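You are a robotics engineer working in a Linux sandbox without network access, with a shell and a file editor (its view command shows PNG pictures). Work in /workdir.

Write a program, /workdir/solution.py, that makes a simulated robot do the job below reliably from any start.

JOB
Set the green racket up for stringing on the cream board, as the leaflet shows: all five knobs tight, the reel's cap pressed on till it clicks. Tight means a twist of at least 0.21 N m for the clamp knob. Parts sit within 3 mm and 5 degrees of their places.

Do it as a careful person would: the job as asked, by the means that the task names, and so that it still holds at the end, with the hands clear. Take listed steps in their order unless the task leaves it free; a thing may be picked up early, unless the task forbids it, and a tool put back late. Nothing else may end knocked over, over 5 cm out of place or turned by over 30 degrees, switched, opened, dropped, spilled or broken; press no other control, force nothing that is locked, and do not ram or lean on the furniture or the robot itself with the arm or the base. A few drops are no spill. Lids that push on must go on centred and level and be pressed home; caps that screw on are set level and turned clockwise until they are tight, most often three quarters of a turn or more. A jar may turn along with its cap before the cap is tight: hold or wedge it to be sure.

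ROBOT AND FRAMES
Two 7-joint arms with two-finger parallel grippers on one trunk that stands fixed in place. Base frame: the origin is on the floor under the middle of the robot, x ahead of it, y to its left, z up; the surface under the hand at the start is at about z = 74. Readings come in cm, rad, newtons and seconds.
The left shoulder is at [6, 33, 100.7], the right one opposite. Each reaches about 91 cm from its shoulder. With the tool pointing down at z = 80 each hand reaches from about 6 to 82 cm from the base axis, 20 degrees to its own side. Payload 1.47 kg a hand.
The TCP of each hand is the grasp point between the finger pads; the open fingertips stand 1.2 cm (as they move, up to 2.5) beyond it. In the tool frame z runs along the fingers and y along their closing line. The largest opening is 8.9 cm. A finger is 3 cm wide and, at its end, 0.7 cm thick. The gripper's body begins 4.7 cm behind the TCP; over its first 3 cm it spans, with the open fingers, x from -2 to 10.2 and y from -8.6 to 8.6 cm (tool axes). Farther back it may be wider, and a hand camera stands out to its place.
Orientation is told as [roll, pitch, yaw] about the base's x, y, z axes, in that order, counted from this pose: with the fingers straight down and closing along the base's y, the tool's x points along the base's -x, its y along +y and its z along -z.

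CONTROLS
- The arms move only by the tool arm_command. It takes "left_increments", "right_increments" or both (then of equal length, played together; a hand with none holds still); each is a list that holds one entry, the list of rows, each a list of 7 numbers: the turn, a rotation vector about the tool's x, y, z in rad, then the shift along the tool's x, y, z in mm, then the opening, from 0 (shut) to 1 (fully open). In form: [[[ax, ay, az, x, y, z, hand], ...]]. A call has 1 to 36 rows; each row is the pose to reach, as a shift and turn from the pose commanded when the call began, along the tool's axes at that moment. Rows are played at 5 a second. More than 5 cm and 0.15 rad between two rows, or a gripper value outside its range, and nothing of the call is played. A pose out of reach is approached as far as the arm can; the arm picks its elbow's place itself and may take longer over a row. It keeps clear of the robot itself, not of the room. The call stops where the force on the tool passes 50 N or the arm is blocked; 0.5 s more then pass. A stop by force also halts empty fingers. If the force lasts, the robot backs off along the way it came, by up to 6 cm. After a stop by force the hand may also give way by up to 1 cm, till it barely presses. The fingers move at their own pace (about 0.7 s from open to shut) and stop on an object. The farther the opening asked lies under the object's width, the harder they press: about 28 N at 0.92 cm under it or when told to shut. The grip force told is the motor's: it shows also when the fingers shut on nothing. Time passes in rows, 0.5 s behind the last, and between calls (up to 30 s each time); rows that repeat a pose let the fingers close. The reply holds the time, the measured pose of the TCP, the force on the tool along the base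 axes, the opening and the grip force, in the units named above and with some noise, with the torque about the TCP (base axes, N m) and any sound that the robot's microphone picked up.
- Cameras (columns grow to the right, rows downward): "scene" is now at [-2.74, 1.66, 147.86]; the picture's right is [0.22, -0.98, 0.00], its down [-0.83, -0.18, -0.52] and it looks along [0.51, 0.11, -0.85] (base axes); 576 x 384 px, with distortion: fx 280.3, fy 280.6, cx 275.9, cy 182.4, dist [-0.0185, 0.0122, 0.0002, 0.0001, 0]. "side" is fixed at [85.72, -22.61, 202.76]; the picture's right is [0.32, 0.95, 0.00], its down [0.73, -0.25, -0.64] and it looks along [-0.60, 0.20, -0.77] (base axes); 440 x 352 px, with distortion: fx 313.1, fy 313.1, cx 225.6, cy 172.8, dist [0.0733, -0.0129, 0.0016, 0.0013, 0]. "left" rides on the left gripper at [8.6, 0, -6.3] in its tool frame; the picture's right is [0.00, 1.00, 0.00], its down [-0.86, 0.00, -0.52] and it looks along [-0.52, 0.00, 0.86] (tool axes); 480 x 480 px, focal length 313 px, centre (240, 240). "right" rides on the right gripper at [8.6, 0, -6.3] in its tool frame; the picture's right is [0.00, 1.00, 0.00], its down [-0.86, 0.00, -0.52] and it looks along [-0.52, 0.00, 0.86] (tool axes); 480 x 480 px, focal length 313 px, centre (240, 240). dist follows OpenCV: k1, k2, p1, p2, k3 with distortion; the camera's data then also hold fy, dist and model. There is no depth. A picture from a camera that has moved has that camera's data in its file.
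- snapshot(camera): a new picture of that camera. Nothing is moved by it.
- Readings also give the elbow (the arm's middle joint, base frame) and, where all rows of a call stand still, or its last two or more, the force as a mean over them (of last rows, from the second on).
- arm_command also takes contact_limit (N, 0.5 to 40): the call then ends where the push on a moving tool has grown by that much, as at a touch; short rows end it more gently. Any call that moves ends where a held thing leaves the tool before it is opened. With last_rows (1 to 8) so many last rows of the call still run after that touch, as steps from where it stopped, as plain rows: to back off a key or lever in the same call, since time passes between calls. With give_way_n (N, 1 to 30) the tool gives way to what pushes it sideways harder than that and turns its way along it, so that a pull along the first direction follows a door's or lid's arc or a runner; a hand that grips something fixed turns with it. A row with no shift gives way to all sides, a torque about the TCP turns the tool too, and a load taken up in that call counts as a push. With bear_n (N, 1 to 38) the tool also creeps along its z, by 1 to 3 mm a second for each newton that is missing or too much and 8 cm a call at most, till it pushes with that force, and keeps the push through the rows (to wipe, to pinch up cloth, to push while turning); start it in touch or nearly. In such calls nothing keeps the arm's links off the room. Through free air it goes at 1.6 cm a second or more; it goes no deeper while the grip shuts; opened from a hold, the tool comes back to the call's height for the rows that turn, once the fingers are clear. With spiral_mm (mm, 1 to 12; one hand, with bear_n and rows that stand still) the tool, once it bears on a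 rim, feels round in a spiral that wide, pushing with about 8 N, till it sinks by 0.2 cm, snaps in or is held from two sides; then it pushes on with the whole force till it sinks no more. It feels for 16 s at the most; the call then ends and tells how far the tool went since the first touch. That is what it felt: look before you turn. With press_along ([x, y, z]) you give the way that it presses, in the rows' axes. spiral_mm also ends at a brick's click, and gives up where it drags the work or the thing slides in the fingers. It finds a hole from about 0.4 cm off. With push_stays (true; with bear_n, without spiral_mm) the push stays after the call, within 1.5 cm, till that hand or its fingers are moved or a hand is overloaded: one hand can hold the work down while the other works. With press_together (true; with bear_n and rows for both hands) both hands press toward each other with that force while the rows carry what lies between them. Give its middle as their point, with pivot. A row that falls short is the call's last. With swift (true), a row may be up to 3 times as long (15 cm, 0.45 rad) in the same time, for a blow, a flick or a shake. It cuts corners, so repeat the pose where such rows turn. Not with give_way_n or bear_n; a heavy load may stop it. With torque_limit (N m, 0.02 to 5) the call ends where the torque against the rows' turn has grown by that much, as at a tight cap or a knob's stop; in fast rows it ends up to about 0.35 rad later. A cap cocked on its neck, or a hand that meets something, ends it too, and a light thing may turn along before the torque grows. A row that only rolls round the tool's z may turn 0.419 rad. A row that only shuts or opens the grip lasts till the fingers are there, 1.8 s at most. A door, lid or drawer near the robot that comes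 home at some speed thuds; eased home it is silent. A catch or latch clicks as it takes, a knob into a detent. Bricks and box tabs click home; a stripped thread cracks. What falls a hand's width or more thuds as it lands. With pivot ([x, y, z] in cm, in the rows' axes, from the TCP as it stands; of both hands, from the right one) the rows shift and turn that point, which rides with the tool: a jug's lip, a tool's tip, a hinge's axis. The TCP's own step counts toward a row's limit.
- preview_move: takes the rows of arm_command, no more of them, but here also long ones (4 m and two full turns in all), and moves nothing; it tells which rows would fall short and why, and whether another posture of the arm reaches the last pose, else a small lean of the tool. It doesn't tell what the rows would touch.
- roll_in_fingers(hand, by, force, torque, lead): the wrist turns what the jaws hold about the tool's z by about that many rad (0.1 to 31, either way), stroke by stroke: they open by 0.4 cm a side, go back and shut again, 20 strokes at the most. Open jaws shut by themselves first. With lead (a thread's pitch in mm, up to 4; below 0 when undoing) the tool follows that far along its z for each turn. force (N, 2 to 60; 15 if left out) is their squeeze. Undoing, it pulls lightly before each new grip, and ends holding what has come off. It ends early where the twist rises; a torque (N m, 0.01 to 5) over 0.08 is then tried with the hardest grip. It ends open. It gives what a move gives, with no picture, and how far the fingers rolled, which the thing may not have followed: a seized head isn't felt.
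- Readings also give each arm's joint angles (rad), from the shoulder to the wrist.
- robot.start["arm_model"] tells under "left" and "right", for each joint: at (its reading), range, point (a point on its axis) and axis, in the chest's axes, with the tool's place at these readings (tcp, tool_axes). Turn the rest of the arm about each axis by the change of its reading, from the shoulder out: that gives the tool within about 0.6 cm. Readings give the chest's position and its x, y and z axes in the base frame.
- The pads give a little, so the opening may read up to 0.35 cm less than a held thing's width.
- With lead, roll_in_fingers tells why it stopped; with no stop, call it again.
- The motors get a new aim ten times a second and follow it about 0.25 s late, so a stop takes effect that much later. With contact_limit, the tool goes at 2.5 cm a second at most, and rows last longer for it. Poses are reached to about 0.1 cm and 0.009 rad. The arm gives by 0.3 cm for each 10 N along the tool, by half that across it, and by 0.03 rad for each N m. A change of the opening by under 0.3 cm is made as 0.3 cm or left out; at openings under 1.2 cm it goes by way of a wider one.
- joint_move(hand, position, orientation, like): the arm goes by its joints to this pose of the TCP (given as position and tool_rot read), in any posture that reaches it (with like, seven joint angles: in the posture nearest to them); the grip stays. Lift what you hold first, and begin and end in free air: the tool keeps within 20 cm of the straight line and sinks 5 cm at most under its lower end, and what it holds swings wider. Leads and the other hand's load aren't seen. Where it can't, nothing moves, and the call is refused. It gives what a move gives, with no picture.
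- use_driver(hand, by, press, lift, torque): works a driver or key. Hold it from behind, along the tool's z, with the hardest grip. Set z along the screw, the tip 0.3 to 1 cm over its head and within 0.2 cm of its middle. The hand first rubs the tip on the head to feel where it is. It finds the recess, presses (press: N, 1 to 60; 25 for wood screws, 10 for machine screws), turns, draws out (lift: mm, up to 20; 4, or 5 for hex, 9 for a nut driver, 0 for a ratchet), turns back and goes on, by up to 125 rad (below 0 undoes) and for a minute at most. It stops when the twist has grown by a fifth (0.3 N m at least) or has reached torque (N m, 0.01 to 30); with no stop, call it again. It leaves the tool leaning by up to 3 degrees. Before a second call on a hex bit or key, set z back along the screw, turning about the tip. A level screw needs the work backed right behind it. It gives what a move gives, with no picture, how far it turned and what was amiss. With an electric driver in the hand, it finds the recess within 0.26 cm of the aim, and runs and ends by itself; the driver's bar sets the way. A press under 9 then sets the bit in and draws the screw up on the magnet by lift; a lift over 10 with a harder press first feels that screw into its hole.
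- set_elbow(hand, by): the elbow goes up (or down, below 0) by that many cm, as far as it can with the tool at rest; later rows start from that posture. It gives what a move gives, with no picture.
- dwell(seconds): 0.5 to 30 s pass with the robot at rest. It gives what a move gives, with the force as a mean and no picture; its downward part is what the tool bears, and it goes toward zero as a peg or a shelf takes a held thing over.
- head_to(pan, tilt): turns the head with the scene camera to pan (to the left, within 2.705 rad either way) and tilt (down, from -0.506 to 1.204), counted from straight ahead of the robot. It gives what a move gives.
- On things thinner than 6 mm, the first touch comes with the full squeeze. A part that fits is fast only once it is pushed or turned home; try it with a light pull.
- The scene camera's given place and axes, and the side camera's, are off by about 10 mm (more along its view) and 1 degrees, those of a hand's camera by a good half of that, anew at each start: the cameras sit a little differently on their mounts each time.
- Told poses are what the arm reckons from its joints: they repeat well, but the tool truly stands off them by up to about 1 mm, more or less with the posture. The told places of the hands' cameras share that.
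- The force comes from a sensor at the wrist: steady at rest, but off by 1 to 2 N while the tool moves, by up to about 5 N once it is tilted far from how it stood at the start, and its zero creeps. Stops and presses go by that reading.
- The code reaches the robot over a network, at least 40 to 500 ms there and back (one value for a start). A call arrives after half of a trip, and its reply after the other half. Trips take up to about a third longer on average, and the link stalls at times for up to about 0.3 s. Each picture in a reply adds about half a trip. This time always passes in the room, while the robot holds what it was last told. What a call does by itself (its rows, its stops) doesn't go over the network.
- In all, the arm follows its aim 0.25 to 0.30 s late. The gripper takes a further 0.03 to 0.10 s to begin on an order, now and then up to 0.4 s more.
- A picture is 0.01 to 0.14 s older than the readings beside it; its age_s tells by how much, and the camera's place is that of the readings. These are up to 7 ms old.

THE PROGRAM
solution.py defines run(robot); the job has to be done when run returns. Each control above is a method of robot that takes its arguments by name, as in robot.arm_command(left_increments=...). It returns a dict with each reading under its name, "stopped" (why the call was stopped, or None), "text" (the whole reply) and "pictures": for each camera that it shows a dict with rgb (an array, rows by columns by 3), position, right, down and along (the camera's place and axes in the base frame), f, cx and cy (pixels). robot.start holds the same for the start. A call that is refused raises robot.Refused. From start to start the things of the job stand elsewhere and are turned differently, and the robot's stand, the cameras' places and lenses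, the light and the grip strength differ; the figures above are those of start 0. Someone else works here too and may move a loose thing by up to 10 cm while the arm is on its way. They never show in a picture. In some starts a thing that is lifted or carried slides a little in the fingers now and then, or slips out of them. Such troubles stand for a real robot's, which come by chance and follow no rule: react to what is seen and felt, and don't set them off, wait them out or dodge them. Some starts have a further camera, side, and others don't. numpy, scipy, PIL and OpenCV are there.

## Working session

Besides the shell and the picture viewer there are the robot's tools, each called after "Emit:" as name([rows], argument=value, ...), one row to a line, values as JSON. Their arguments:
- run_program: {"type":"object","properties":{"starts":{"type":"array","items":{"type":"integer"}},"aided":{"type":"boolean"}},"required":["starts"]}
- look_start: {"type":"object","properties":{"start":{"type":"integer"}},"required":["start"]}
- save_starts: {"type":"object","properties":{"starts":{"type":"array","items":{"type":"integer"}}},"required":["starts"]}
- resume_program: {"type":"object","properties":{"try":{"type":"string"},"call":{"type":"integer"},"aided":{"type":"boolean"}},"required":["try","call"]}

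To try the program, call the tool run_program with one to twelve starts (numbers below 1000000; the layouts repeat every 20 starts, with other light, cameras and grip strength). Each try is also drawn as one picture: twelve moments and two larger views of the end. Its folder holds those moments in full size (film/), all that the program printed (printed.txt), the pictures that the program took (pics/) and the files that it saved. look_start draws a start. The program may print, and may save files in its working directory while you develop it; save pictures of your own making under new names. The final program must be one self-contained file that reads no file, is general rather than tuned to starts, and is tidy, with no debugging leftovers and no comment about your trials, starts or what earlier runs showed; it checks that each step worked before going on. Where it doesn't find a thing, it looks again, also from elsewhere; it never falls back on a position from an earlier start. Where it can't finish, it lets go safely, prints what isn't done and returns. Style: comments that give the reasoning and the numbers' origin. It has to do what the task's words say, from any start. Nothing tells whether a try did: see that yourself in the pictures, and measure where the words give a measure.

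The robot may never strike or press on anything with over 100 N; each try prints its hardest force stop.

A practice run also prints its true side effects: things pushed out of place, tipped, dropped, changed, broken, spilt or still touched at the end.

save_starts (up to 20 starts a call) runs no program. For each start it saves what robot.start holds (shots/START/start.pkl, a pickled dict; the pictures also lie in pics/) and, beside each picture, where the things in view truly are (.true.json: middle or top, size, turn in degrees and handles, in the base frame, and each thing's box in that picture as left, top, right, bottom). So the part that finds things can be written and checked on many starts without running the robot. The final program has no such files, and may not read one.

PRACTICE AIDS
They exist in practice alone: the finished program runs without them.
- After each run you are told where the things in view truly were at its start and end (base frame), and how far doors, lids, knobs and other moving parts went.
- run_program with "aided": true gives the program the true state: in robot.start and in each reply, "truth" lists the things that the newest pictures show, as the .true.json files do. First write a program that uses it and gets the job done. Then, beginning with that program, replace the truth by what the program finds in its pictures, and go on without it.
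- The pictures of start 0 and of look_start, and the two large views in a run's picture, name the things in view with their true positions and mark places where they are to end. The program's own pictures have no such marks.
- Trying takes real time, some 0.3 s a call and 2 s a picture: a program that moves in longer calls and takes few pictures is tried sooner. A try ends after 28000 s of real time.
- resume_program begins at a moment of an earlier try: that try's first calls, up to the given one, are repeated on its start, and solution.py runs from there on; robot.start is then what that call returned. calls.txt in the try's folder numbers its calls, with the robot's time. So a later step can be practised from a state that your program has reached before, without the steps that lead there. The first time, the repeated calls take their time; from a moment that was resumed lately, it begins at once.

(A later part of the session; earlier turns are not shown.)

```bash
cd /workdir; cut -c1-170 runs/017_start10/log.txt | grep -v "PRINT Done" | awk '/^1283/{f=1} f' | sed 's/; the commanded pose is now the measured one//' | grep -v "spin -" | head -70
```

```text
1283/106    load v 130 sup0.69 SLID [ 0.12  0.   -0.01] [-0.    0.06  0.  ]
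1290/106    feel True short 0.63 [10.49 -6.76  6.38] F[0.6 0.1 0.4] T[-0.05  0.07  0.03] w2.91/27.8 stopped in row 6 (right hand
1296/106    feel True short -0.7 [10.61 -6.62  6.02] F[ 3.6  3.  -1.6] T[-0.03  0.12 -0.01] w2.91/27.7 stopped in row 4 (right h
1301/106    fit_on v 131 sup0.33 d(tool) [ 0.01 -0.05 -0.08] rot [-0. -0. -0.]
1301/106 PRINT Trying again, since a knob was not seen on its stud.
1323/108 survey [47.9  -5.   88.51] [132, 133, 134, 135, 136] reel[42.8 45.2 76.3]t0m0.70 ring[30.  58.4 74.4]t0m0.89 cap[44.  17.8 77.1]t0m0.81 knob[ 32.  -16.6  75.7]t0
1350/109 survey [41.66 52.   76.16] [137, 138, 139, 140, 141] cap[44.  17.8 77.1]t0m0.81 knob[ 32.  -16.6  75.7]t0m0.59 knob[ 32.9 -30.1  75.8]t0m0.51 knob[ 33.  -24.4  7
1373/112 survey [ 37.88 -32.2   76.16] [142, 143, 144, 145, 146] cap[44.  17.8 77.1]t0m0.81 reel[42.8 45.2 76.3]t0m0.69 ring[30.  58.4 74.5]t0m0.68 knob[ 32.  -16.6  75.7
1398/113 survey [52.42 32.4  76.16] [147, 148, 149, 150, 151] ring[30.  58.4 74.5]t0m0.68 knob[ 32.  -16.6  75.7]t0m0.66 knob[ 32.8 -30.2  75.8]t0m0.58 knob[ 33.  -24.5  
1416/115 survey [37.19 11.8  76.16] [152, 153, 154, 155, 156] ring[30.  58.4 74.5]t0m0.68 knob[ 32.  -16.6  75.7]t0m0.66 knob[ 32.8 -30.2  75.8]t0m0.58 knob[ 33.  -24.5  
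1441/118 survey [ 52.33 -17.64  76.16] [157, 158, 159, 160, 161] ring[30.  58.4 74.5]t0m0.68 knob[ 32.9 -30.2  75.8]t0m0.58 reel[42.8 45.3 76.3]t0m0.59 cap[44.1 17.9 77.1
1467/119 survey [36.97 69.84 76.16] [162, 163, 164, 165, 166] knob[ 32.9 -30.2  75.8]t0m0.58 reel[42.8 45.3 76.3]t0m0.59 cap[44.1 17.9 77.1]t0m0.79 knob[ 32.  -16.6  75.7
1490/122 survey [ 39.57 -50.15  76.16] [167, 168, 169, 170, 171] reel[42.8 45.3 76.3]t0m0.59 cap[44.1 17.9 77.1]t0m0.79 knob[ 32.  -16.6  75.7]t0m0.65 knob[ 33.  -24.4  7
1490/122 == knob [10.4  -6.82] 1
1490/122 plan  right knob[ 32.9 -30.3  75.8]t0m0.67 cost0.0 tilt0.00/0.00 open4.8 sweep5.5 tip [0.  0.  0.5] goal [48.23 -4.61 81.76]
1502/122    confirm v 172 sup0.72 d(tool) [-0.03 -0.   -0.  ] rot [-0.  0.  0.]
1509/122  taken [ -5.99 -31.85   9.48] F[0.7 0.5 0.5] T[-0.07  0.07  0.01] w3.16/27.9  
1516/122    load v 173 sup0.67
1518/122 PRINT Trying again, since the right arm was held up on its way.
1526/122    load v 174 sup0.67 SLID [-0.21  0.   -0.33] [ 0.   -0.01 -0.  ]
1530/122    feel True short 0.39 [  8.68 -20.26  -2.31] F[0.  0.6 0.7] T[-0.09  0.    0.02] w3.11/27.7 stopped in row 14 (right 
1535/122 == knob [10.4  -6.82] 2
1535/123 plan  right knob[ 33.  -24.4  75.8]t0m0.58 cost0.0 tilt0.00/0.00 open4.8 sweep5.5 tip [0.  0.  0.5] goal [48.23 -4.61 81.76]
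1547/123    confirm v 175 sup0.69 d(tool) [-0.   -0.03  0.  ] rot [ 0.  0. -0.]
1553/123  taken [ -5.67 -26.06   9.47] F[0.6 0.5 0.5] T[-0.08  0.09  0.02] w3.05/28.0  
1562/123    load v 176 sup0.71
1564/123 PRINT Trying again, since the right arm was held up on its way.
1576/123    load v 177 sup0.67 SLID [-0.2   0.   -0.34] [ 0.  0. -0.]
1580/123    feel True short 0.35 [  8.49 -26.08  -2.34] F[0.4 0.3 0.3] T[-0.06  0.04  0.02] w2.88/28.2 stopped in row 14 (right 
1586/123 == knob [10.4  -6.82] 3
1586/123 plan  right knob[ 32.  -16.6  75.7]t0m0.65 cost0.1 tilt0.00/0.00 open4.8 sweep5.5 tip [0.  0.  0.5] goal [48.23 -4.61 81.76]
1596/123    confirm v 178 sup0.70 d(tool) [-0.08  0.01 -0.  ] rot [ 0.  0. -0.]
1602/123  taken [ -6.4  -18.37   9.45] F[ 0.4 -0.4  0.1] T[0.05 0.04 0.02] w3.08/28.0  
1608/123    load v 179 sup0.68
1610/123 PRINT Trying again, since the right arm was held up on its way.
1622/123    load v 180 sup0.68 SLID [-0.07  0.   -0.17] [ 0. -0. -0.]
1626/123    feel True short 0.37 [  8.27 -32.09  -2.32] F[0.5 0.3 1.2] T[-0.06  0.05  0.02] w2.91/27.9 stopped in row 13 (right 
1631/123 == knob [10.4  -6.82] 4
1631/124 plan  right knob[ 47.1 -29.9  75. ]t0m1.00 cost0.1 tilt0.00/0.00 open4.8 sweep5.5 tip [0.  0.  0.5] goal [48.23 -4.61 81.76]
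1640/124    confirm v 181 sup0.74 d(tool) [-0.04  0.27  0.  ] rot [ 0.  0. -0.]
1646/124  taken [  8.02 -32.26   9.43] F[0.7 0.4 0.8] T[-0.06  0.1   0.02] w3.11/28.0  
1654/124    load v 182 sup0.69
1656/124 PRINT Trying again, since the right arm was held up on its way.
1664/124    load v 183 sup0.65 SLID [-0.15 -0.   -0.22] [ 0.   -0.02  0.  ]
1668/124    feel True short 0.3 [-7.94 16.48 -0.3 ] F[0.1 0.2 1.5] T[-0.05  0.03  0.02] w2.91/28.0 stopped in row 13 (right han
1674/124 == knob [10.4  -6.82] 5
1674/124 plan  right knob[ 47.1 -23.9  75. ]t0m1.00 cost0.2 tilt0.00/0.00 open4.8 sweep5.5 tip [0.  0.  0.5] goal [48.23 -4.61 81.76]
1684/124    confirm v 184 sup0.70 d(tool) [ 0.02  0.33 -0.  ] rot [ 0.  0. -0.]
1692/124  taken [  8.22 -26.28   9.48] F[0.2 0.  0.7] T[-0.02  0.02  0.01] w2.91/28.3  
1699/124    load v 185 sup0.73
1702/124 PRINT Trying again, since the right arm was held up on its way.
1714/124    load v 186 sup0.68 SLID [-0.24  0.   -0.39] [0. 0. 0.]
1718/124    feel True short 0.37 [  8.5  -26.06  -2.32] F[-0.1  0.1  2.1] T[-0.05  0.04  0.02] w2.88/28.4 stopped in row 14 (rig
1724/124 == knob [10.4  -6.82] 6
1724/125 plan  right knob[ 47.1 -23.9  75. ]t0m1.00 cost0.2 tilt0.00/0.00 open4.8 sweep5.5 tip [0.  0.  0.7] goal [48.23 -4.61 81.76]
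1734/125    confirm v 187 sup0.69 d(tool) [-0.25 -0.13 -0.  ] rot [-0.  0. -0.]
1741/125  taken [  8.22 -26.24   9.41] F[0.4 0.3 1. ] T[-0.06  0.06  0.02] w3.11/28.0  
1746/125    load v 188 sup0.70
1753/125    feel True short 1.6 [10.6  -6.7   7.35] F[-1.1  0.   3.4] T[-0.09  0.06  0.  ] w2.88/27.9 stopped in row 3 (right h
1770/125    bear 8.0 {'spiral_mm': 4.0} [10.75 -6.71  7.37] F[-1.2 -1.   7.8] T[-0.12  0.08 -0.01] w2.88/28.3   []
1772/125    load v 189 sup0.47
1778/125    feel True short 1.64 [10.6  -6.8   7.39] F[-0.6 -0.7  3.1] T[0.01 0.09 0.03] w2.88/28.0 stopped in row 3 (right hand
1796/125    bear 8.0 {'spiral_mm': 4.0} [10.61 -6.72  7.4 ] F[-0.6 -0.6  7.9] T[-0.12  0.06  0.  ] w2.88/28.1   []
1798/125    load v 190 sup0.42
1811/128 follow [37.64  1.77 76.15] 0.0107
1823/128    load v 194 sup0.45
1829/128    feel True short 1.64 [10.65 -6.69  7.39] F[-0.1  0.   2.2] T[-0.03  0.05  0.03] w2.88/28.0 stopped in row 3 (right h
1846/128    bear 8.0 {'spiral_mm': 4.0} [10.74 -6.65  7.41] F[ 3.2 -2.4  7.6] T[ 0.01  0.01 -0.02] w2.88/27.5   []
1848/128    load v 195 sup0.52
1848/128 PRINT Trying again, since a knob did not go over its stud.
```

```bash
cd /workdir; cut -c1-170 runs/017_start3/log.txt | grep -v "PRINT Done" | awk '/== knob/{f=1} f' | sed 's/; the commanded pose is now the measured one//' | grep -v "spin -[35]" | head -70
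```

```text
888/79 == knob [10.4   6.82] 0
888/80 plan  right knob[36.2 -8.  75.7]t0m0.71 cost0.0 tilt0.00/0.00 open4.8 sweep5.5 tip [0.  0.  0.5] goal [51.83 18.59 81.7 ]
900/80    confirm v 96 sup0.65 d(tool) [-0.03  0.03 -0.  ] rot [0. 0. 0.]
908/80  taken [ -5.17 -19.79   9.38] F[ 0.  -0.6  0.7] T[0.09 0.01 0.  ] w3.13/27.5  
913/80    load v 97 sup0.66
921/80    feel True short 0.79 [10.47  6.8   6.54] F[-0.1 -0.1  1.2] T[ 0.03 -0.03  0.01] w3.04/27.8 stopped in row 5 (right h
929/80 STOP arm_command stopped in row 3 (right hand): it sank and bears again, or is held from two sides
929/80    bear 8.0 {'spiral_mm': 4.0} [10.36  6.76  6.37] F[-0.3 -0.3  2.2] T[0.01 0.04 0.04] w3.04/27.2 stopped in row 3 (right hand): it sank and bears again, or is hel
934/80    spin -2.60 0.13 [10.51  6.9   6.33] F[1.5 2.6 3.7] T[-0.01 -0.21  0.04] w3.04/28.1  
936/80    feel True short -0.7 [10.51  6.9   6.33] F[2.6 2.4 1.6] T[ 0.07 -0.02  0.04] w3.04/28.5 stopped in row 5 (right hand
940/80    fit_on v 98 sup0.72 d(tool) [ 0.   -0.01 -0.07] rot [ 0.  0. -0.]
940/86 plan screw right knob[51.9 18.7 82.8]t0m1.00 cost0.5 tilt0.00/0.00 open4.8 sweep5.5 tip [0.   0.   0.91] goal [51.94 18.67 81.9 ]
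1085/86   nip True [0.0, 0.16, 0.15, 0.15, 0.22, 0.23, 0.26, 0.25, 0.28, 0.32]
1088/86 == knob [10.4  -6.82] 0
1088/87 plan  right knob[ 37.5 -14.9  75.7]t0m0.69 cost0.0 tilt0.00/0.00 open4.8 sweep5.5 tip [0.  0.  0.5] goal [51.87  4.95 81.7 ]
1097/87    confirm v 99 sup0.71 d(tool) [-0.02 -0.01  0.  ] rot [0. 0. 0.]
1104/87  taken [ -4.04 -26.65   9.47] F[ 0.1 -0.3  0.8] T[ 0.05  0.01 -0.01] w3.13/28.0  
1109/87    load v 100 sup0.69
1113/87    feel True short 0.53 [10.41 -6.84  6.28] F[0.8 0.  1.6] T[ 0.04  0.07 -0.01] w3.13/28.4 stopped in row 5 (right hand
1118/87    spin -2.60 0.13 [10.39 -6.85  6.23] F[-0.3 -0.3  4.1] T[0.06 0.03 0.03] w3.13/27.7  
1119/87    feel True short -0.7 [10.39 -6.85  6.23] F[0.2 0.1 1.1] T[ 0.07  0.02 -0.03] w3.13/27.9 stopped in row 5 (right hand
1124/87    fit_on v 101 sup0.72 d(tool) [ 0.05 -0.05 -0.07] rot [0. 0. 0.]
1124/91 plan screw right knob[51.9  4.9 82.8]t0m1.00 cost0.0 tilt0.00/0.00 open4.8 sweep5.5 tip [0.  0.  0.5] goal [51.86  4.92 81.9 ]
1287/91   nip True [-0.01, 0.12, 0.11, 0.11, 0.04, -0.02, -0.01, 0.07, 0.19, 0.07, 0.19, 0.12, 0.26, 0.31]
1290/91 == knob [-10.4    6.82] 0
1290/91 plan  right knob[ 37.5 -20.7  75.7]t0m0.52 cost0.0 tilt0.00/0.00 open4.8 sweep5.5 tip [0.  0.  0.5] goal [31.03 18.52 81.7 ]
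1298/92    confirm v 102 sup0.68 d(tool) [-0.   -0.01 -0.  ] rot [0. 0. 0.]
1307/92  taken [ -4.04 -32.4    9.34] F[0.  0.  0.5] T[0.01 0.   0.  ] w3.16/28.3  
1313/92    load v 103 sup0.62
1321/92    feel True short 0.55 [-10.37   6.83   6.3 ] F[0.2 0.2 1.3] T[0. 0. 0.] w3.16/28.0 stopped in row 5 (right hand): the
1326/92    spin -2.60 0.13 [-10.35   6.86   6.25] F[-0.2 -0.7  3.6] T[ 0.01 -0.19  0.02] w3.16/27.4  
1328/92    feel True short -0.7 [-10.36   6.86   6.25] F[1.  0.5 1.8] T[ 0.04 -0.03 -0.04] w3.16/27.9 stopped in row 4 (right h
1332/92    fit_on v 104 sup0.74 d(tool) [ 0.   -0.01 -0.03] rot [-0.  0.  0.]
1332/96 plan screw right knob[31.1 18.6 82.8]t0m1.00 cost0.0 tilt0.00/0.00 open4.8 sweep5.5 tip [0.  0.  0.5] goal [31.06 18.57 81.9 ]
1500/96   nip True [0.0, 0.06, 0.15, 0.09, 0.11, 0.08, 0.2, 0.1, 0.08, 0.05, 0.13, 0.01, -0.01, -0.03, 0.05, 0.27, 0.14]
1503/96 == knob [-10.4   -6.82] 0
1503/96 plan  right knob[ 32.5 -26.8  75.7]t0m0.68 cost0.0 tilt0.00/0.00 open4.8 sweep5.5 tip [0.  0.  0.5] goal [31.07  4.89 81.7 ]
1516/96    confirm v 105 sup0.66 d(tool) [-0.    0.01  0.  ] rot [-0.  0. -0.]
1523/96  taken [ -9.11 -38.51   9.43] F[-0.6  0.5  0.6] T[-0.06 -0.08  0.  ] w3.07/28.1  
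1532/97    load v 106 sup0.65
1540/97    feel True short 0.53 [-10.4   -6.78   6.28] F[-0.5  0.6  1.5] T[-0.05 -0.06  0.03] w3.07/27.8 stopped in row 5 (righ
1545/97    spin -2.60 0.13 [-10.39  -6.77   6.23] F[-0.9 -0.1  3.7] T[-0.06 -0.07  0.04] w3.07/28.1  
1546/97    feel True short -0.7 [-10.39  -6.77   6.23] F[-0.5  0.6  0.8] T[-0.05 -0.08 -0.03] w3.07/28.3 stopped in row 4 (righ
1551/97    fit_on v 107 sup0.73 d(tool) [ 0.04 -0.   -0.09] rot [-0.  0.  0.]
1551/101 plan screw right knob[31.1  4.9 82.8]t0m1.00 cost0.0 tilt0.00/0.00 open4.8 sweep5.5 tip [0.  0.  0.5] goal [31.08  4.93 81.9 ]
1697/102   nip True [-0.0, 0.03, -0.04, 0.05, 0.08, 0.13, 0.11, 0.02, 0.18, 0.1, 0.09, 0.27, 0.14]
1700/102 == knob [ 2.2  32.25] 0
1722/102 plan  left knob[57.3 51.5 75.2]t44m0.70 cost1.5 tilt0.39/0.39 open4.8 sweep0.3 tip [0.25 0.   0.7 ] goal [35. 54. 74.]
1734/103    confirm v 111 sup0.78 d(tool) [-0.08 -0.01  0.03] rot [ 0.01 -0.    0.02]
1743/103  taken [15.96 40.46 10.13] F[ 0.  -1.7 -0.3] T[ 0.24 -0.04  0.02] w3.04/27.8  
1748/103    load v 112 sup0.68
1752/103    feel True short 0.5 [-6.24 42.4  -2.13] F[ 0.3 -1.3  0.1] T[0.17 0.01 0.09] w3.04/28.0 stopped in row 13 (left hand
1755/103 plan  left knob[35.1 54.  74.9]t0m1.00 cost0.0 tilt0.00/0.00 open4.8 sweep5.5 tip [0.  0.  0.5] goal [43.54 44.   81.7 ]
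1769/103    confirm v 113 sup0.69 d(tool) [ 0.03 -0.03  0.  ] rot [-0.  0.  0.]
1778/103  taken [-6.31 42.33  9.52] F[-0.1 -1.4 -0.5] T[ 0.21 -0.04  0.01] w3.04/27.9  
1782/103    load v 114 sup0.67
1785/103    feel True short 0.73 [ 2.18 32.27  6.48] F[-0.1 -1.2  0.2] T[ 0.23 -0.03  0.04] w2.93/27.8 stopped in row 5 (left ha
1803/103    bear 8.0 {'spiral_mm': 4.0} [ 1.91 32.38  6.43] F[ 10.9 -18.1   6.5] T[ 0.17 -0.1   0.05] w2.93/28.1   []
1805/103    load v 115 sup0.78 SLID [ 0.08 -0.    0.02] [-0.    0.07 -0.  ]
1814/103    feel True short 0.78 [ 2.17 32.12  6.53] F[  1.3  -1.2 -16.7] T[ 0.27 -0.08  0.06] w2.93/27.7 stopped in row 4 (left
1832/103    bear 8.0 {'spiral_mm': 4.0} [ 2.52 31.56  6.52] F[ 0.6 -1.5 -9.6] T[0.29 0.06 0.07] w2.93/28.0   []
1834/103    load v 116 sup0.75 SLID [ 0.13 -0.    0.02] [-0.    0.07 -0.  ]
1845/103 HEARD thud joint_move
1845/103 STOP joint_move stopped (left hand): the held thing left the tool
1845/103 PRINT A view was left out: the left arm was held up on its way
1851/106 follow [41.54 11.65 76.03] 0.004
1863/106 PRINT Trying again, since a knob slipped out of the fingers.
1888/107 survey [43.54 43.84 87.47] [120, 121, 122, 123, 124] reel[45.8 63.9 75.9]t11m0.67 ring[43.2 73.5 74.4]t0m0.88 cap[52.8 54.7 75.7]t0m0.74
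1909/108 survey [47.28 61.76 76.1 ] [125, 126, 127, 128, 129] reel[45.8 63.9 75.9]t11m0.65 ring[43.3 73.8 74.4]t0m0.86 cap[52.9 54.8 75.7]t0m0.59
1937/111 survey [ 40.56 -22.26  76.1 ] [130, 131, 132, 133, 134] reel[45.8 63.9 75.9]t11m0.65 ring[43.3 73.8 74.4]t0m0.86 cap[52.9 54.8 75.7]t0m0.59
```

```bash
cd /workdir; cut -c1-170 runs/017_start0/log.txt | grep -v "PRINT Done" | awk '/== reel/{f=1} f' | sed 's/; the commanded pose is now the measured one//' | grep -v "spin -[35]" | head -60; echo; cut -c1-170 runs/017_start2/log.txt | grep -v "PRINT Done" | awk '/== reel/{f=1} f' | sed 's/; the commanded pose is now the measured one//' | grep -v "STOP" | head -60
```

```text
1714/111 == reel [ 7.2  22.25] 0
1714/111 plan  left reel[29.8 63.2 75.6]t0m0.60 cost0.2 tilt0.00/0.00 open7.6 sweep2.6 tip [0.   0.   1.33] goal [45.06 32.73 76.14]
1723/111    confirm v 110 sup0.90 d(tool) [0.05 0.02 0.  ] rot [ 0.  0. -0.]
1730/111  taken [-9.62 51.9   9.49] F[ 0.9  0.4 -0.2] T[-0.02  0.17 -0.01] w5.62/27.9  
1737/112    load v 111 sup0.83
1737/112    slide_on v 111 sup0.34 d(tool) [-0.02 -0.03 -0.  ] rot [-0. -0. -0.]
1749/115 follow [36.75 10.88 76.15] -0.0732
1759/115    load v 115 sup0.82
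1762/115    feel True short 5.71 [ 7.24 22.26  5.21] F[0.8 0.3 0.3] T[0.   0.14 0.  ] w5.62/27.4 stopped in row 4 (left hand): t
1779/115    bear 8.0 {'spiral_mm': 4.0} [ 7.37 22.3   5.18] F[-0.9  1.   8.1] T[ 0.02  0.33 -0.01] w5.59/26.6   []
1781/115    load v 116 sup0.84
1786/115    feel True short 5.65 [ 7.3  22.26  5.15] F[ 1.   0.1 -0.1] T[ 0.02  0.18 -0.01] w5.59/26.9 stopped in row 5 (left ha
1801/115 STOP arm_command stopped in row 3 (left hand): it sank and bears again, or is held from two sides
1801/115    bear 8.0 {'spiral_mm': 4.0} [ 6.71 22.44 -0.03] F[0.8 0.2 0.8] T[-0.03  0.2   0.01] w5.59/26.6 stopped in row 3 (left hand): it sank and bears again, or is he
1805/115    fit_on v 117 sup0.87 d(tool) [ 0.   -0.01  0.02] rot [-0. -0.  0.]
1805/115 == ring [ 7.2  22.25] 0
1805/115 plan  left ring[47.4 57.2 75.3]t0m0.93 cost0.0 tilt0.00/0.00 open4.6 sweep1.3 tip [0.   0.   0.17] goal [45.58 32.51 79.13]
1818/116    confirm v 118 sup0.89 d(tool) [ 0.03 -0.    0.  ] rot [-0.  0.  0.]
1824/116  taken [ 7.15 46.95  9.42] F[ 0.7  0.5 -0.1] T[-0.04  0.13 -0.01] w2.77/27.6  
1828/116    load v 119 sup0.86
1831/116    feel True short 2.69 [ 7.22 22.26  5.19] F[0.9 0.2 0.1] T[0.01 0.16 0.  ] w2.77/28.2 stopped in row 5 (left hand): t
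1848/116    bear 8.0 {'spiral_mm': 4.0} [ 7.17 22.41  5.12] F[ 1.2 -1.9  8.8] T[-0.1   0.15  0.01] w2.74/27.8   []
1850/116    load v 120 sup0.77
1855/116    feel True short 2.66 [ 7.23 22.24  5.16] F[0.4 0.6 0.3] T[-0.06  0.08  0.  ] w2.74/28.0 stopped in row 5 (left hand)
1873/116    bear 8.0 {'spiral_mm': 4.0} [ 7.24 22.44  5.08] F[-0.3  2.5  7.8] T[ 0.05  0.14 -0.01] w2.66/27.8   []
1875/116    load v 121 sup0.61
1887/119 follow [36.75 10.88 76.14] -0.0741
1896/119    load v 125 sup0.63
1899/119    feel True short 2.58 [ 7.26 22.19  5.07] F[0.6 0.6 0.1] T[-0.06  0.11  0.  ] w2.66/27.7 stopped in row 5 (left hand)
1916/119    bear 8.0 {'spiral_mm': 4.0} [ 7.37 22.34  5.06] F[-0.7 -1.3  9.4] T[-0.14  0.16  0.01] w2.59/27.8   []
1918/119    load v 126 sup0.93 SLID [-0.08 -0.   -0.12] [0.   0.07 0.  ]
1918/119 PRINT Trying again, since a ring did not go over its stud.
1925/119    load v 127 sup0.93
1928/119    feel True short 0.51 [-6.53 24.72 -0.01] F[0.1 0.3 1. ] T[-0.02  0.06  0.01] w2.59/28.1 stopped in row 13 (left hand
1934/119 == ring [ 7.2  22.25] 1
1934/119 plan  left ring[32.1 36.  76.6]t0m1.00 cost0.0 tilt0.00/0.00 open4.6 sweep1.0 tip [0.   0.   0.17] goal [45.6  32.5  79.12]
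1942/119    confirm v 128 sup0.90 d(tool) [-0.01  0.01 -0.  ] rot [0. 0. 0.]
1948/119  taken [-6.56 24.67  9.34] F[0.7 0.6 0. ] T[-0.07  0.13  0.01] w2.77/27.5  
1952/119    load v 129 sup0.82
1955/119    feel True short 2.66 [ 7.26 22.22  5.16] F[0.7 0.5 0.2] T[-0.05  0.13  0.01] w2.77/27.3 stopped in row 5 (left hand)
1965/119 STOP arm_command stopped in row 3 (left hand): it sank and bears again, or is held from two sides
1965/119    bear 8.0 {'spiral_mm': 4.0} [ 7.81 22.77  4.49] F[1.1 0.4 0.9] T[-0.08  0.07  0.01] w2.59/27.6 stopped in row 3 (left hand): it sank and bears again, or is he
1968/120    load v 130 sup0.57
1971/120    feel True short 2.24 [ 7.3  22.31  4.74] F[1.4 0.9 1. ] T[-0.03  0.11  0.  ] w2.59/28.0 stopped in row 7 (left hand)
1980/120 STOP arm_command stopped in row 3 (left hand): it sank and bears again, or is held from two sides
1980/120    bear 8.0 {'spiral_mm': 4.0} [ 6.86 22.47  4.59] F[1.4 0.8 0.5] T[0.01 0.06 0.  ] w2.59/28.4 stopped in row 3 (left hand): it sank and bears again, or is held 
1983/120    load v 131 sup0.62 SLID [ 0.   -0.   -0.07] [0.   0.14 0.  ]
1996/123 follow [36.75 10.89 76.14] -0.0748
2005/123    load v 135 sup0.52
2011/123    feel True short 2.22 [ 7.31 22.29  4.72] F[1.6 0.7 0.8] T[0.01 0.1  0.  ] w2.59/27.9 stopped in row 7 (left hand): t
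2023/123 STOP arm_command stopped in row 3 (left hand): it sank and bears again, or is held from two sides
2023/123    bear 8.0 {'spiral_mm': 4.0} [ 8.12 21.71  3.69] F[1.  0.6 0.7] T[-0.04  0.11  0.01] w2.59/28.0 stopped in row 3 (left hand): it sank and bears again, or is he
2026/123    load v 136 sup0.52
2026/123 PRINT Trying again, since a ring did not go over its stud.
2032/124    feel True short 5.76 [ 8.19 21.72  3.69] F[0.4 0.8 0.9] T[-0.06  0.1   0.02] w2.59/27.6 stopped in row 17 (left hand
2054/126 survey [46.76 31.89 85.66] [137, 138, 139, 140, 141] cap[35.1 72.  74.9]t0m1.00
2076/128 survey [46.56 60.27 76.12] [142, 143, 144, 145, 146] cap[35.1 72.1 74.9]t0m0.81
2099/130 survey [ 33.12 -22.95  76.12] [147, 148, 149, 150, 151] cap[35.1 72.1 74.9]t0m0.81
2123/132 survey [54.99 39.56 76.12] [152, 153, 154, 155, 156] cap[35.1 72.1 74.9]t0m0.81
2142/135 survey [37.5  20.85 76.12] [157, 158, 159, 160, 161] cap[35.1 72.1 74.9]t0m0.81

1997/93 == reel [ 7.2  22.25] 0
1997/93 plan  left reel[43.8 66.4 75.5]t0m0.69 cost0.2 tilt0.00/0.00 open7.6 sweep2.4 tip [0.   0.   1.33] goal [53.66 29.01 76.08]
2005/93    confirm v 107 sup0.88 d(tool) [ 0.01 -0.    0.  ] rot [-0.  0.  0.]
2015/93  taken [-2.71 59.6   9.34] F[-0.2 -0.1 -0.1] T[-0.02  0.    0.02] w5.77/27.7  
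2023/93    load v 108 sup0.85
2023/93    slide_on v 108 sup0.42 d(tool) [ 0.02  0.02 -0.  ] rot [-0. -0. -0.]
2040/97 follow [46.5   6.74 76.14] -0.0237
2052/97    load v 112 sup0.86
2061/97    feel True short 5.7 [ 7.23 22.24  5.2 ] F[-0.4 -0.3 -0.3] T[ 0.04 -0.07  0.  ] w5.77/27.3 stopped in row 5 (left ha
2071/97    bear 8.0 {'spiral_mm': 4.0} [ 6.68 22.42 -0.02] F[-0.8 -0.5  0.1] T[ 0.   -0.09  0.  ] w5.77/28.1 stopped in row 3 (left hand): it sank and bears again, or is 
2076/97    fit_on v 113 sup0.85 d(tool) [-0.   -0.04  0.04] rot [0. 0. 0.]
2076/97 == ring [ 7.2  22.25] 0
2076/97 plan  left ring[41.  24.  76.5]t0m1.00 cost0.0 tilt0.00/0.00 open4.6 sweep1.3 tip [0.   0.   0.17] goal [54.21 28.8  79.07]
2088/97    confirm v 114 sup0.88 d(tool) [-0.08  0.01 -0.  ] rot [-0.  0. -0.]
2098/97  taken [-6.06 17.05  9.36] F[-0.7 -0.5  0. ] T[ 0.05 -0.11  0.  ] w2.73/27.8  
2102/98    load v 115 sup0.78
2108/98    feel True short 2.63 [ 7.18 22.25  5.13] F[-0.3 -0.4  0.6] T[ 0.04 -0.06  0.02] w2.73/27.3 stopped in row 5 (left ha
2119/98    bear 8.0 {'spiral_mm': 4.0} [ 6.62 22.44  4.5 ] F[-0.7 -0.8 -0.4] T[ 0.03 -0.13  0.01] w2.61/28.0 stopped in row 3 (left hand): it sank and bears again, or is 
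2122/98    load v 116 sup0.77 SLID [-0.02 -0.   -0.  ] [ 0.   -0.25  0.  ]
2131/98    feel True short 2.48 [ 7.27 22.28  4.99] F[-0.6 -0.1  0.3] T[ 0.01 -0.05  0.01] w2.61/27.6 stopped in row 6 (left ha
2143/98    bear 8.0 {'spiral_mm': 4.0} [ 6.4  21.93  5.05] F[ 2.5 -5.1  9.4] T[-0.01 -0.32 -0.04] w2.61/27.8   []
2146/98    load v 117 sup0.80
2164/101 follow [46.48  6.75 76.13] -0.0231
2174/101    load v 121 sup0.85 SLID [-0.02  0.    0.02] [-0.  -0.1  0. ]
2182/101    feel True short 2.52 [ 7.2  22.24  5.01] F[-0.8 -0.3  0.1] T[ 0.02 -0.11  0.02] w2.61/27.9 stopped in row 6 (left ha
2200/101    bear 8.0 {'spiral_mm': 4.0} [ 7.34 22.25  5.01] F[-2.6 -2.1  9.8] T[-0.01 -0.02  0.02] w2.61/27.8   []
2203/101    load v 122 sup0.83
2203/101 PRINT Trying again, since a ring did not go over its stud.
2210/101    feel True short 6.91 [ 7.16 22.39  4.99] F[-0.3  0.1  0.7] T[-0.01 -0.04  0.01] w2.61/27.8 stopped in row 14 (left h
2239/104 survey [53.34 29.07 85.04] [123, 124, 125, 126, 127] cap[64.3 36.6 74.9]t0m0.80 ring[58.4 28.8 76.6]t0m0.68
2239/104 == ring [ 7.2  22.25] 1
2239/104 plan  left ring[58.4 28.8 76.6]t0m0.68 cost0.5 tilt0.00/0.00 open4.6 sweep2.6 tip [0.5  0.   0.17] goal [54.18 28.82 79.07]
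2252/104    confirm v 128 sup0.86 d(tool) [0.01 0.01 0.  ] rot [0. 0. 0.]
2261/104  taken [11.37 22.29  9.34] F[-0.3 -0.4 -0.3] T[ 0.03 -0.04  0.02] w2.73/28.1  
2266/104    load v 129 sup0.81
2271/104    feel True short 2.7 [ 7.24 22.24  5.2 ] F[-0.3 -0.1  0.2] T[-0.01 -0.06  0.  ] w2.73/27.8 stopped in row 5 (left ha
2289/105    bear 8.0 {'spiral_mm': 4.0} [ 7.49 22.5   5.15] F[ 0.2 -2.   8.1] T[ 0.   -0.1   0.02] w2.73/27.9   []
2292/105    load v 130 sup0.67
2296/105    feel True short 2.64 [ 7.33 22.26  5.14] F[-0.9 -0.4  0.2] T[ 0.03 -0.13  0.  ] w2.73/27.5 stopped in row 5 (left ha
2304/105    bear 8.0 {'spiral_mm': 4.0} [ 6.65 22.53  2.91] F[-0.8  0.   0.7] T[-0.05 -0.1   0.  ] w2.61/27.7 stopped in row 3 (left hand): it sank and bears again, or is
2309/105    fit_on v 131 sup0.83 d(tool) [ 0.02 -0.03  0.06] rot [-0. -0. -0.]
2309/105 == cap [ 7.2  22.25] 0
2309/108 plan  left cap[64.3 36.6 74.9]t0m0.80 cost1.1 tilt0.00/0.00 open3.1 sweep0.0 tip [-0.87  0.23  0.6 ] goal [54.18 28.82 79.97]
2326/108    confirm v 132 sup0.84 d(tool) [-0.09 -0.02  0.  ] rot [0. 0. 0.]
2335/108  taken [17.16 30.26  9.37] F[-0.7  0.1 -0.3] T[-0.03 -0.09  0.02] w1.76/28.0  
2343/108    load v 133 sup0.81
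2352/108    feel True short 1.74 [ 7.2  22.26  5.14] F[-0.8 -0.4  0.6] T[ 0.03 -0.1   0.01] w1.76/28.4 stopped in row 5 (left ha
2362/108    bear 8.0 {'spiral_mm': 4.0} [ 6.66 22.47  4.04] F[-0.9 -0.1  1.1] T[-0.01 -0.12  0.01] w1.76/28.3 stopped in row 3 (left hand): it sank and bears again, or is
2366/108    fit_on v 134 sup0.80 d(tool) [ 0.1  -0.   -0.15] rot [-0.  0.  0.]
2382/108    feel True short 0.88 [ 6.65 22.44  8.44] F[-0.6  0.   0.6] T[-0.01 -0.05  0.01] w0.0/22.3 stopped in row 9 (left han
2385/108    bear 10 {} [ 6.67 22.43  8.42] F[-5.5  0.3 10.1] T[0.02 0.07 0.  ] w0.0/22.4   []
2388/108    bear 16 {} [ 6.69 22.43  8.4 ] F[-8.9  1.  17.4] T[-0.01  0.2   0.  ] w0.0/22.1   []
2390/108 HEARD snap arm_command
2390/108    bear 22 {} [ 6.7  22.43  8.3 ] F[-9.9 -0.1 22. ] T[0.01 0.21 0.01] w0.0/22.3  snap []
2392/108 PRINT The racket is set up for stringing.
2396/109 end
```

```bash
cd /workdir; for s in 0 2 3 4 7 8 10 11; do echo "== $s"; grep -E "calibrated|follow" runs/017_start$s/log.txt | cut -c1-100; done; cat dl.py; ls runs/017_start2 | grep -v "^v"
```

```text
== 0
31/3 calibrated left 6 [36.74 10.9  76.15] -0.0489
92/23 calibrated right 6 [36.72 10.89 76.14] -0.0511
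370/58 follow [36.75 10.9  76.15] -0.049
1749/115 follow [36.75 10.88 76.15] -0.0732
1887/119 follow [36.75 10.88 76.14] -0.0741
1996/123 follow [36.75 10.89 76.14] -0.0748
== 2
39/3 calibrated left 6 [46.5   6.74 76.14] 0.0016
122/27 calibrated right 6 [46.47  6.74 76.08] 0.0009
425/53 follow [46.51  6.75 76.14] 0.0016
2040/97 follow [46.5   6.74 76.14] -0.0237
2164/101 follow [46.48  6.75 76.13] -0.0231
== 3
36/3 calibrated left 6 [41.55 11.67 76.03] 0.0041
112/28 calibrated right 6 [41.46 11.76 76.1 ] 0.0035
415/62 follow [41.54 11.65 76.03] 0.004
1851/106 follow [41.54 11.65 76.03] 0.004
== 4
32/3 calibrated left 6 [35.4  11.78 76.1 ] 0.0135
97/26 calibrated right 6 [35.39 11.83 76.11] 0.0121
345/61 follow [35.4  11.77 76.09] 0.0138
1564/101 follow [35.4  11.77 76.09] 0.0138
== 7
31/3 calibrated left 6 [35.66 18.04 76.1 ] -0.0127
97/27 calibrated right 5 [35.59 17.91 76.16] -0.0085
186/46 follow [35.6  17.89 76.16] -0.0073
428/67 follow [35.53 18.03 76.1 ] -0.0163
1695/115 follow [35.53 18.03 76.1 ] -0.0163
1746/118 follow [35.53 18.03 76.1 ] -0.0163
== 8
31/3 calibrated left 6 [46.54 16.75 76.15] 0.0024
94/27 calibrated right 5 [46.38 16.72 76.14] -0.0033
331/55 follow [46.37 16.72 76.15] -0.0024
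584/71 follow [46.36 16.75 76.14] -0.0081
1749/108 follow [46.36 16.75 76.14] -0.0081
== 10
34/3 calibrated left 6 [37.62  1.84 76.1 ] 0.0393
103/29 calibrated right 6 [37.58  1.8  76.16] 0.0386
314/53 follow [37.63  1.85 76.1 ] 0.0391
684/77 follow [37.58  1.81 76.16] 0.0384
1811/128 follow [37.64  1.77 76.15] 0.0107
== 11
31/3 calibrated left 6 [61.16  2.36 76.15] 0.0055
95/28 calibrated right 5 [61.21  2.36 76.06] 0.0101
341/57 follow [61.16  2.36 76.14] 0.0053
783/75 follow [61.16  2.36 76.14] 0.0053
1033/95 follow [59.39  9.29 76.21] 0.1689
from lib import *
import pickle,time,glob
np.set_printoptions(precision=2,suppress=True,linewidth=170)
TR=pickle.load(open('/workdir/truth.pkl','rb'))
def mkview(p,mount):
    v=View.__new__(View); v.rgb=p['rgb']; v.focal=313.4; v.centre=np.array([239.5,239.5]); v.tool=p['tool']; v.camera=v.tool@mount; v.opening=p["opening"]; v.fields={}; return v
def load(run):
    D=pickle.load(open(f'/workdir/runs/{run}/D.pkl','rb')); D['V']={n:mkview(p,D['mount'][p['side']]) for n,p in D['P'].items()}; return D
def show(ims,cols,sc=1):
    ims=[np.ascontiguousarray(i) for i in ims]
    if sc!=1: ims=[cv2.resize(i,None,fx=sc,fy=sc,interpolation=cv2.INTER_AREA if sc<1 else cv2.INTER_CUBIC) for i in ims]
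    while len(ims)%cols: ims.append(ims[0]*0)
    cv2.imwrite('/workdir/v/a.png',np.vstack([np.hstack(ims[i:i+cols]) for i in range(0,len(ims),cols)])[...,::-1])
def grey(a,k=1): return np.repeat(np.clip(a*k*255,0,255).astype(np.uint8)[...,None],3,2)
def crop(v,p,half,size=240,pts=None,up=True):
    p=np.array(p,float); c=v.project(p); k=half*v.focal/((p-v.eye)@v.camera[:3,2]); s=size/(2*k)
    M=np.array([[s,0,size/2-s*c[0]],[0,s,size/2-s*c[1]]]); im=cv2.warpAffine(v.rgb,M,(size,size),flags=cv2.INTER_CUBIC)
    if up is not True: im=(255*(im/255.)**up).astype(np.uint8)
    if pts is not None:
        for u in v.project(pts)@M[:,:2].T+M[:,2]: cv2.circle(im,(int(u[0]*4),int(u[1]*4)),3,(255,0,255),-1,cv2.LINE_AA,2)
    return im[::-1,::-1]
def V(run,n):
    d=pickle.load(open(f'/workdir/runs/{run}/v{n:03d}.pkl','rb')); d['rgb']=cv2.imdecode(d['jpg'],1); v=mkview(d,d['mount']); v.d=d; return v
bench.pkl
calls.txt
film
film.png
log.txt
pics
printed.txt
solution.py
```

```bash
cd /workdir; export OMP_NUM_THREADS=1; grep -E "==|load v|feel|bear" runs/017_start8/log.txt | grep -v STOP | cut -c1-110 | head -90
```

```text
111/41 == post [10.4   6.82] 0
153/44    load v 23 sup0.66
164/45    feel True short 0.42 [10.47  6.86 -0.08] F[ 0.  -0.2  0.2] T[0.03 0.01 0.01] w3.25/19.8 stopped in r
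168/45 == post [10.4  -6.82] 0
189/46    load v 26 sup0.68
199/46    feel True short 1.5 [10.46 -6.87  1.  ] F[ 0.8 -1.1 -0.9] T[ 0.02 -0.12  0.  ] w3.11/19.7 stopped in
217/46    bear 8.0 {'spiral_mm': 4.0} [10.32 -6.87 -0.28] F[-5.3 -6.5  9.3] T[-0.03  0.01  0.01] w3.11/19.6   
222/46 == post [-10.4    6.82] 0
244/47    load v 29 sup0.70
251/47    feel True short 1.58 [-10.43   6.85   1.08] F[-0.5  0.2  0.7] T[ 0.03  0.   -0.01] w3.16/19.7 stoppe
254/47    bear 8.0 {'spiral_mm': 4.0} [-10.5    6.84  -0.05] F[ 0.  -0.2  0.6] T[ 0.05  0.05 -0.01] w3.16/19.7
258/47 == post [-10.4   -6.82] 0
279/51    load v 32 sup0.70
289/51    feel True short 1.55 [-10.57  -6.77   1.05] F[-3.1  1.6  1.6] T[0.06 0.09 0.  ] w3.39/20.4 stopped i
292/51    bear 8.0 {'spiral_mm': 4.0} [-10.54  -6.77  -0.12] F[-0.4  0.5  0.3] T[-0.01  0.   -0.01] w3.39/20.0
297/51 == saddle [ 0.   32.25] 0
319/51    load v 35 sup0.79
340/55    load v 39 sup0.79
352/55    feel True short 0.44 [ 0.05 32.26 -0.06] F[ 0.   0.5 -2.2] T[ 0.16  0.01 -0.02] w7.2/19.9 stopped in
379/56    load v 42 sup0.74
383/56    feel True short 0.61 [-5.45 61.27 -2.11] F[ 0.4  0.  -0.1] T[ 0.03  0.05 -0.01] w3.08/19.5 stopped i
415/65    load v 44 sup0.69
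419/65    feel True short 0.53 [ 6.66 16.3  -0.09] F[ 0.3 -0.1 -0.3] T[ 0.02  0.06 -0.01] w1.76/20.2 stopped i
444/65    load v 46 sup0.79
446/65    load v 47 sup0.77
452/65    feel False short -0.01 [-0.16 -0.02  5.28] F[ 0.1  0.2 -1.2] T[-0.09  0.   -0.01] w0.73/20.3  
458/65    feel True short 0.31 [ 0.05 -0.03  3.95] F[ 0.1  0.  -0.3] T[ 0.02 -0.03 -0.03] w0.73/19.5 stopped i
475/66 == bar [ 0.   32.25] 0
496/66    load v 52 sup0.88
502/66    feel True short 0.43 [ 0.08 32.28  4.33] F[ 0.1  0.5 -0.3] T[0.   0.03 0.01] w2.6/20.2 stopped in ro
506/66 == pad [10.4   6.82] 0
528/67    load v 55 sup0.60
535/67    feel True short 1.04 [10.43  6.85  5.14] F[ 0.   0.1 -0.7] T[-0.03  0.   -0.01] w3.39/19.7 stopped i
552/67    bear 8.0 {'spiral_mm': 4.0} [10.36  6.87  4.21] F[11.3 -7.7  3.9] T[-0.26 -0.18  0.01] w3.39/19.7   
555/67    load v 56 sup0.73 SLID [0.4  0.   0.33] [-0.   -0.06 -0.  ]
558/67    feel True short 1.94 [10.44  6.82  6.04] F[0.3 0.1 0.1] T[-0.03 -0.01 -0.01] w3.11/19.9 stopped in r
568/67    bear 8.0 {'spiral_mm': 4.0} [10.05  7.04  4.01] F[0.1 0.4 0.7] T[-0.05  0.06 -0.02] w3.11/19.9 stopp
571/67    load v 57 sup0.74 SLID [ 0.04 -0.   -0.1 ] [ 0.   -0.04 -0.  ]
592/71    load v 61 sup0.78
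598/71    feel True short 1.94 [10.37  6.78  6.04] F[-0.2  0.6  0.1] T[-0.1   0.   -0.02] w3.11/19.8 stopped i
608/71    bear 8.0 {'spiral_mm': 4.0} [10.01  7.1   4.02] F[-0.1  0.1  0.3] T[-0.1   0.05 -0.02] w3.11/19.9 st
610/71    load v 62 sup0.80 SLID [-0.01  0.   -0.06] [-0.   -0.08  0.  ]
616/71    load v 63 sup0.81
620/71    feel True short 0.28 [ 9.65 13.36 -0.23] F[ 0.3  0.6 -0.4] T[-0.11  0.04 -0.02] w3.11/20.3 stopped i
625/71 == pad [10.4   6.82] 1
645/71    load v 65 sup0.59
649/71    feel True short 1.04 [10.42  6.89  5.14] F[ 0.3  1.4 -1.7] T[ 0.01  0.01 -0.01] w3.16/19.3 stopped i
657/71    bear 8.0 {'spiral_mm': 4.0} [10.38  6.89  4.45] F[ 0.2  1.2 -0.9] T[-0.02  0.06  0.  ] w3.11/19.7 st
661/71 == pad [10.4  -6.82] 0
682/72    load v 68 sup0.64
689/72    feel True short 0.39 [10.41 -6.75  4.49] F[ 0.1  0.7 -0.2] T[-0.06 -0.04  0.  ] w3.16/19.9 stopped i
693/72 == pad [-10.4    6.82] 0
714/72    load v 71 sup0.55
718/72    feel True short 0.5 [-10.38   6.83   4.6 ] F[ 0.1  0.7 -0.2] T[-0.11  0.   -0.01] w3.16/19.8 stopped
722/72 == pad [-10.4   -6.82] 0
744/72    load v 74 sup0.73 SLID [-0.05  0.    0.06] [ 0.    0.05 -0.  ]
752/72    feel True short 0.4 [-10.35  -6.88   4.5 ] F[-0.5  0.   0.4] T[ 0.03 -0.05 -0.04] w3.39/19.8 stopped
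756/72 == knob [10.4   6.82] 0
783/75    load v 77 sup0.68
790/75    feel True short 0.47 [10.43  6.9   6.22] F[-0.1  0.6 -0.6] T[-0.09  0.03  0.01] w3.16/19.9 stopped i
796/75    feel True short -0.7 [10.24  6.95  6.15] F[-3.8  2.3  0.1] T[-0.01  0.05  0.  ] w3.16/20.0 stopped i
974/78 == knob [10.4  -6.82] 0
994/78    load v 80 sup0.75
999/78    feel True short 0.59 [10.39 -6.68  6.34] F[-0.3  0.6 -0.6] T[-0.04  0.01  0.  ] w3.05/20.1 stopped i
1006/78    feel True short -0.7 [10.25 -6.68  6.29] F[-3.   3.4 -1.7] T[-0.05 -0.02 -0.01] w2.91/20.2 stopped 
1146/85 == knob [-10.4    6.82] 0
1169/86    load v 83 sup0.66
1175/86    feel True short 0.69 [-10.32   6.85   6.44] F[ 0.1  0.4 -1.1] T[-0.05  0.02 -0.01] w3.16/20.2 stopp
1183/86    bear 8.0 {'spiral_mm': 4.0} [-10.56   6.82   6.08] F[ 0.1 -0.5 -0.9] T[-0.04  0.    0.  ] w3.16/20.
1186/86    load v 84 sup0.69 SLID [-0.14 -0.   -0.07] [-0.   -0.04  0.  ]
1188/86    feel True short 0.57 [-10.37   6.78   6.32] F[ 0.   0.5 -1. ] T[-0.07  0.02 -0.02] w3.16/19.8 stopp
1195/86    feel False short -0.13 [-10.38   6.84   6.42] F[ 0.   0.5 -1.1] T[-0.08 -0.01 -0.01] w3.16/19.6  
1205/86    feel True short 0.32 [-10.43   6.77   6.24] F[-0.5  0.6 -0.5] T[-0.06  0.   -0.01] w3.16/20.5 stopp
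1218/86    bear 8.0 {'spiral_mm': 3.0} [-10.3    6.81   5.56] F[-0.2  0.5 -0.3] T[-0.09  0.    0.01] w3.0/19.7
1224/86    feel True short -0.7 [-10.97   7.04   5.48] F[ 0.2  0.8 -0.7] T[-0.07  0.02  0.01] w2.91/20.0 stopp
1356/94 == knob [-10.4   -6.82] 0
1376/95    load v 87 sup0.75
1381/95    feel True short 0.69 [-10.34  -6.81   6.44] F[ 0.   0.7 -1. ] T[-0.09  0.01 -0.01] w2.91/19.6 stopp
1393/95    bear 8.0 {'spiral_mm': 4.0} [-10.78  -6.59   6.09] F[-0.3  0.7 -0.8] T[-0.06  0.01  0.02] w2.91/19.
1399/95    feel True short -0.69 [-10.68  -6.66   6.04] F[ 0.  -0.1 -0.1] T[-0.06 -0.1  -0.03] w2.91/19.9 stop
1536/101 == knob [ 2.2  32.25] 0
1560/101    load v 90 sup0.72
1565/101    feel True short 0.71 [ 2.18 32.35  6.46] F[-0.3  1.  -0.1] T[-0.11 -0.05 -0.01] w2.91/19.7 stopped
1575/102    bear 8.0 {'spiral_mm': 4.0} [ 2.19 32.34  6.41] F[-0.3  0.6  0.5] T[-0.22 -0.03 -0.01] w2.91/19.5 
1581/102    feel True short -0.7 [ 2.03 32.32  6.36] F[-4.1 -0.2 -0.9] T[-0.18 -0.01  0.02] w2.91/19.4 stopped
1719/104 == reel [ 7.2  22.25] 0
1737/104    load v 93 sup0.89
1758/108    load v 97 sup0.90
1767/108    feel True short 0.5 [ 7.12 22.31 -0.  ] F[-1.6  2.9 -0.9] T[-0.06  0.05 -0.01] w5.71/19.7 stopped 
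1771/108 == ring [ 7.2  22.25] 0
```

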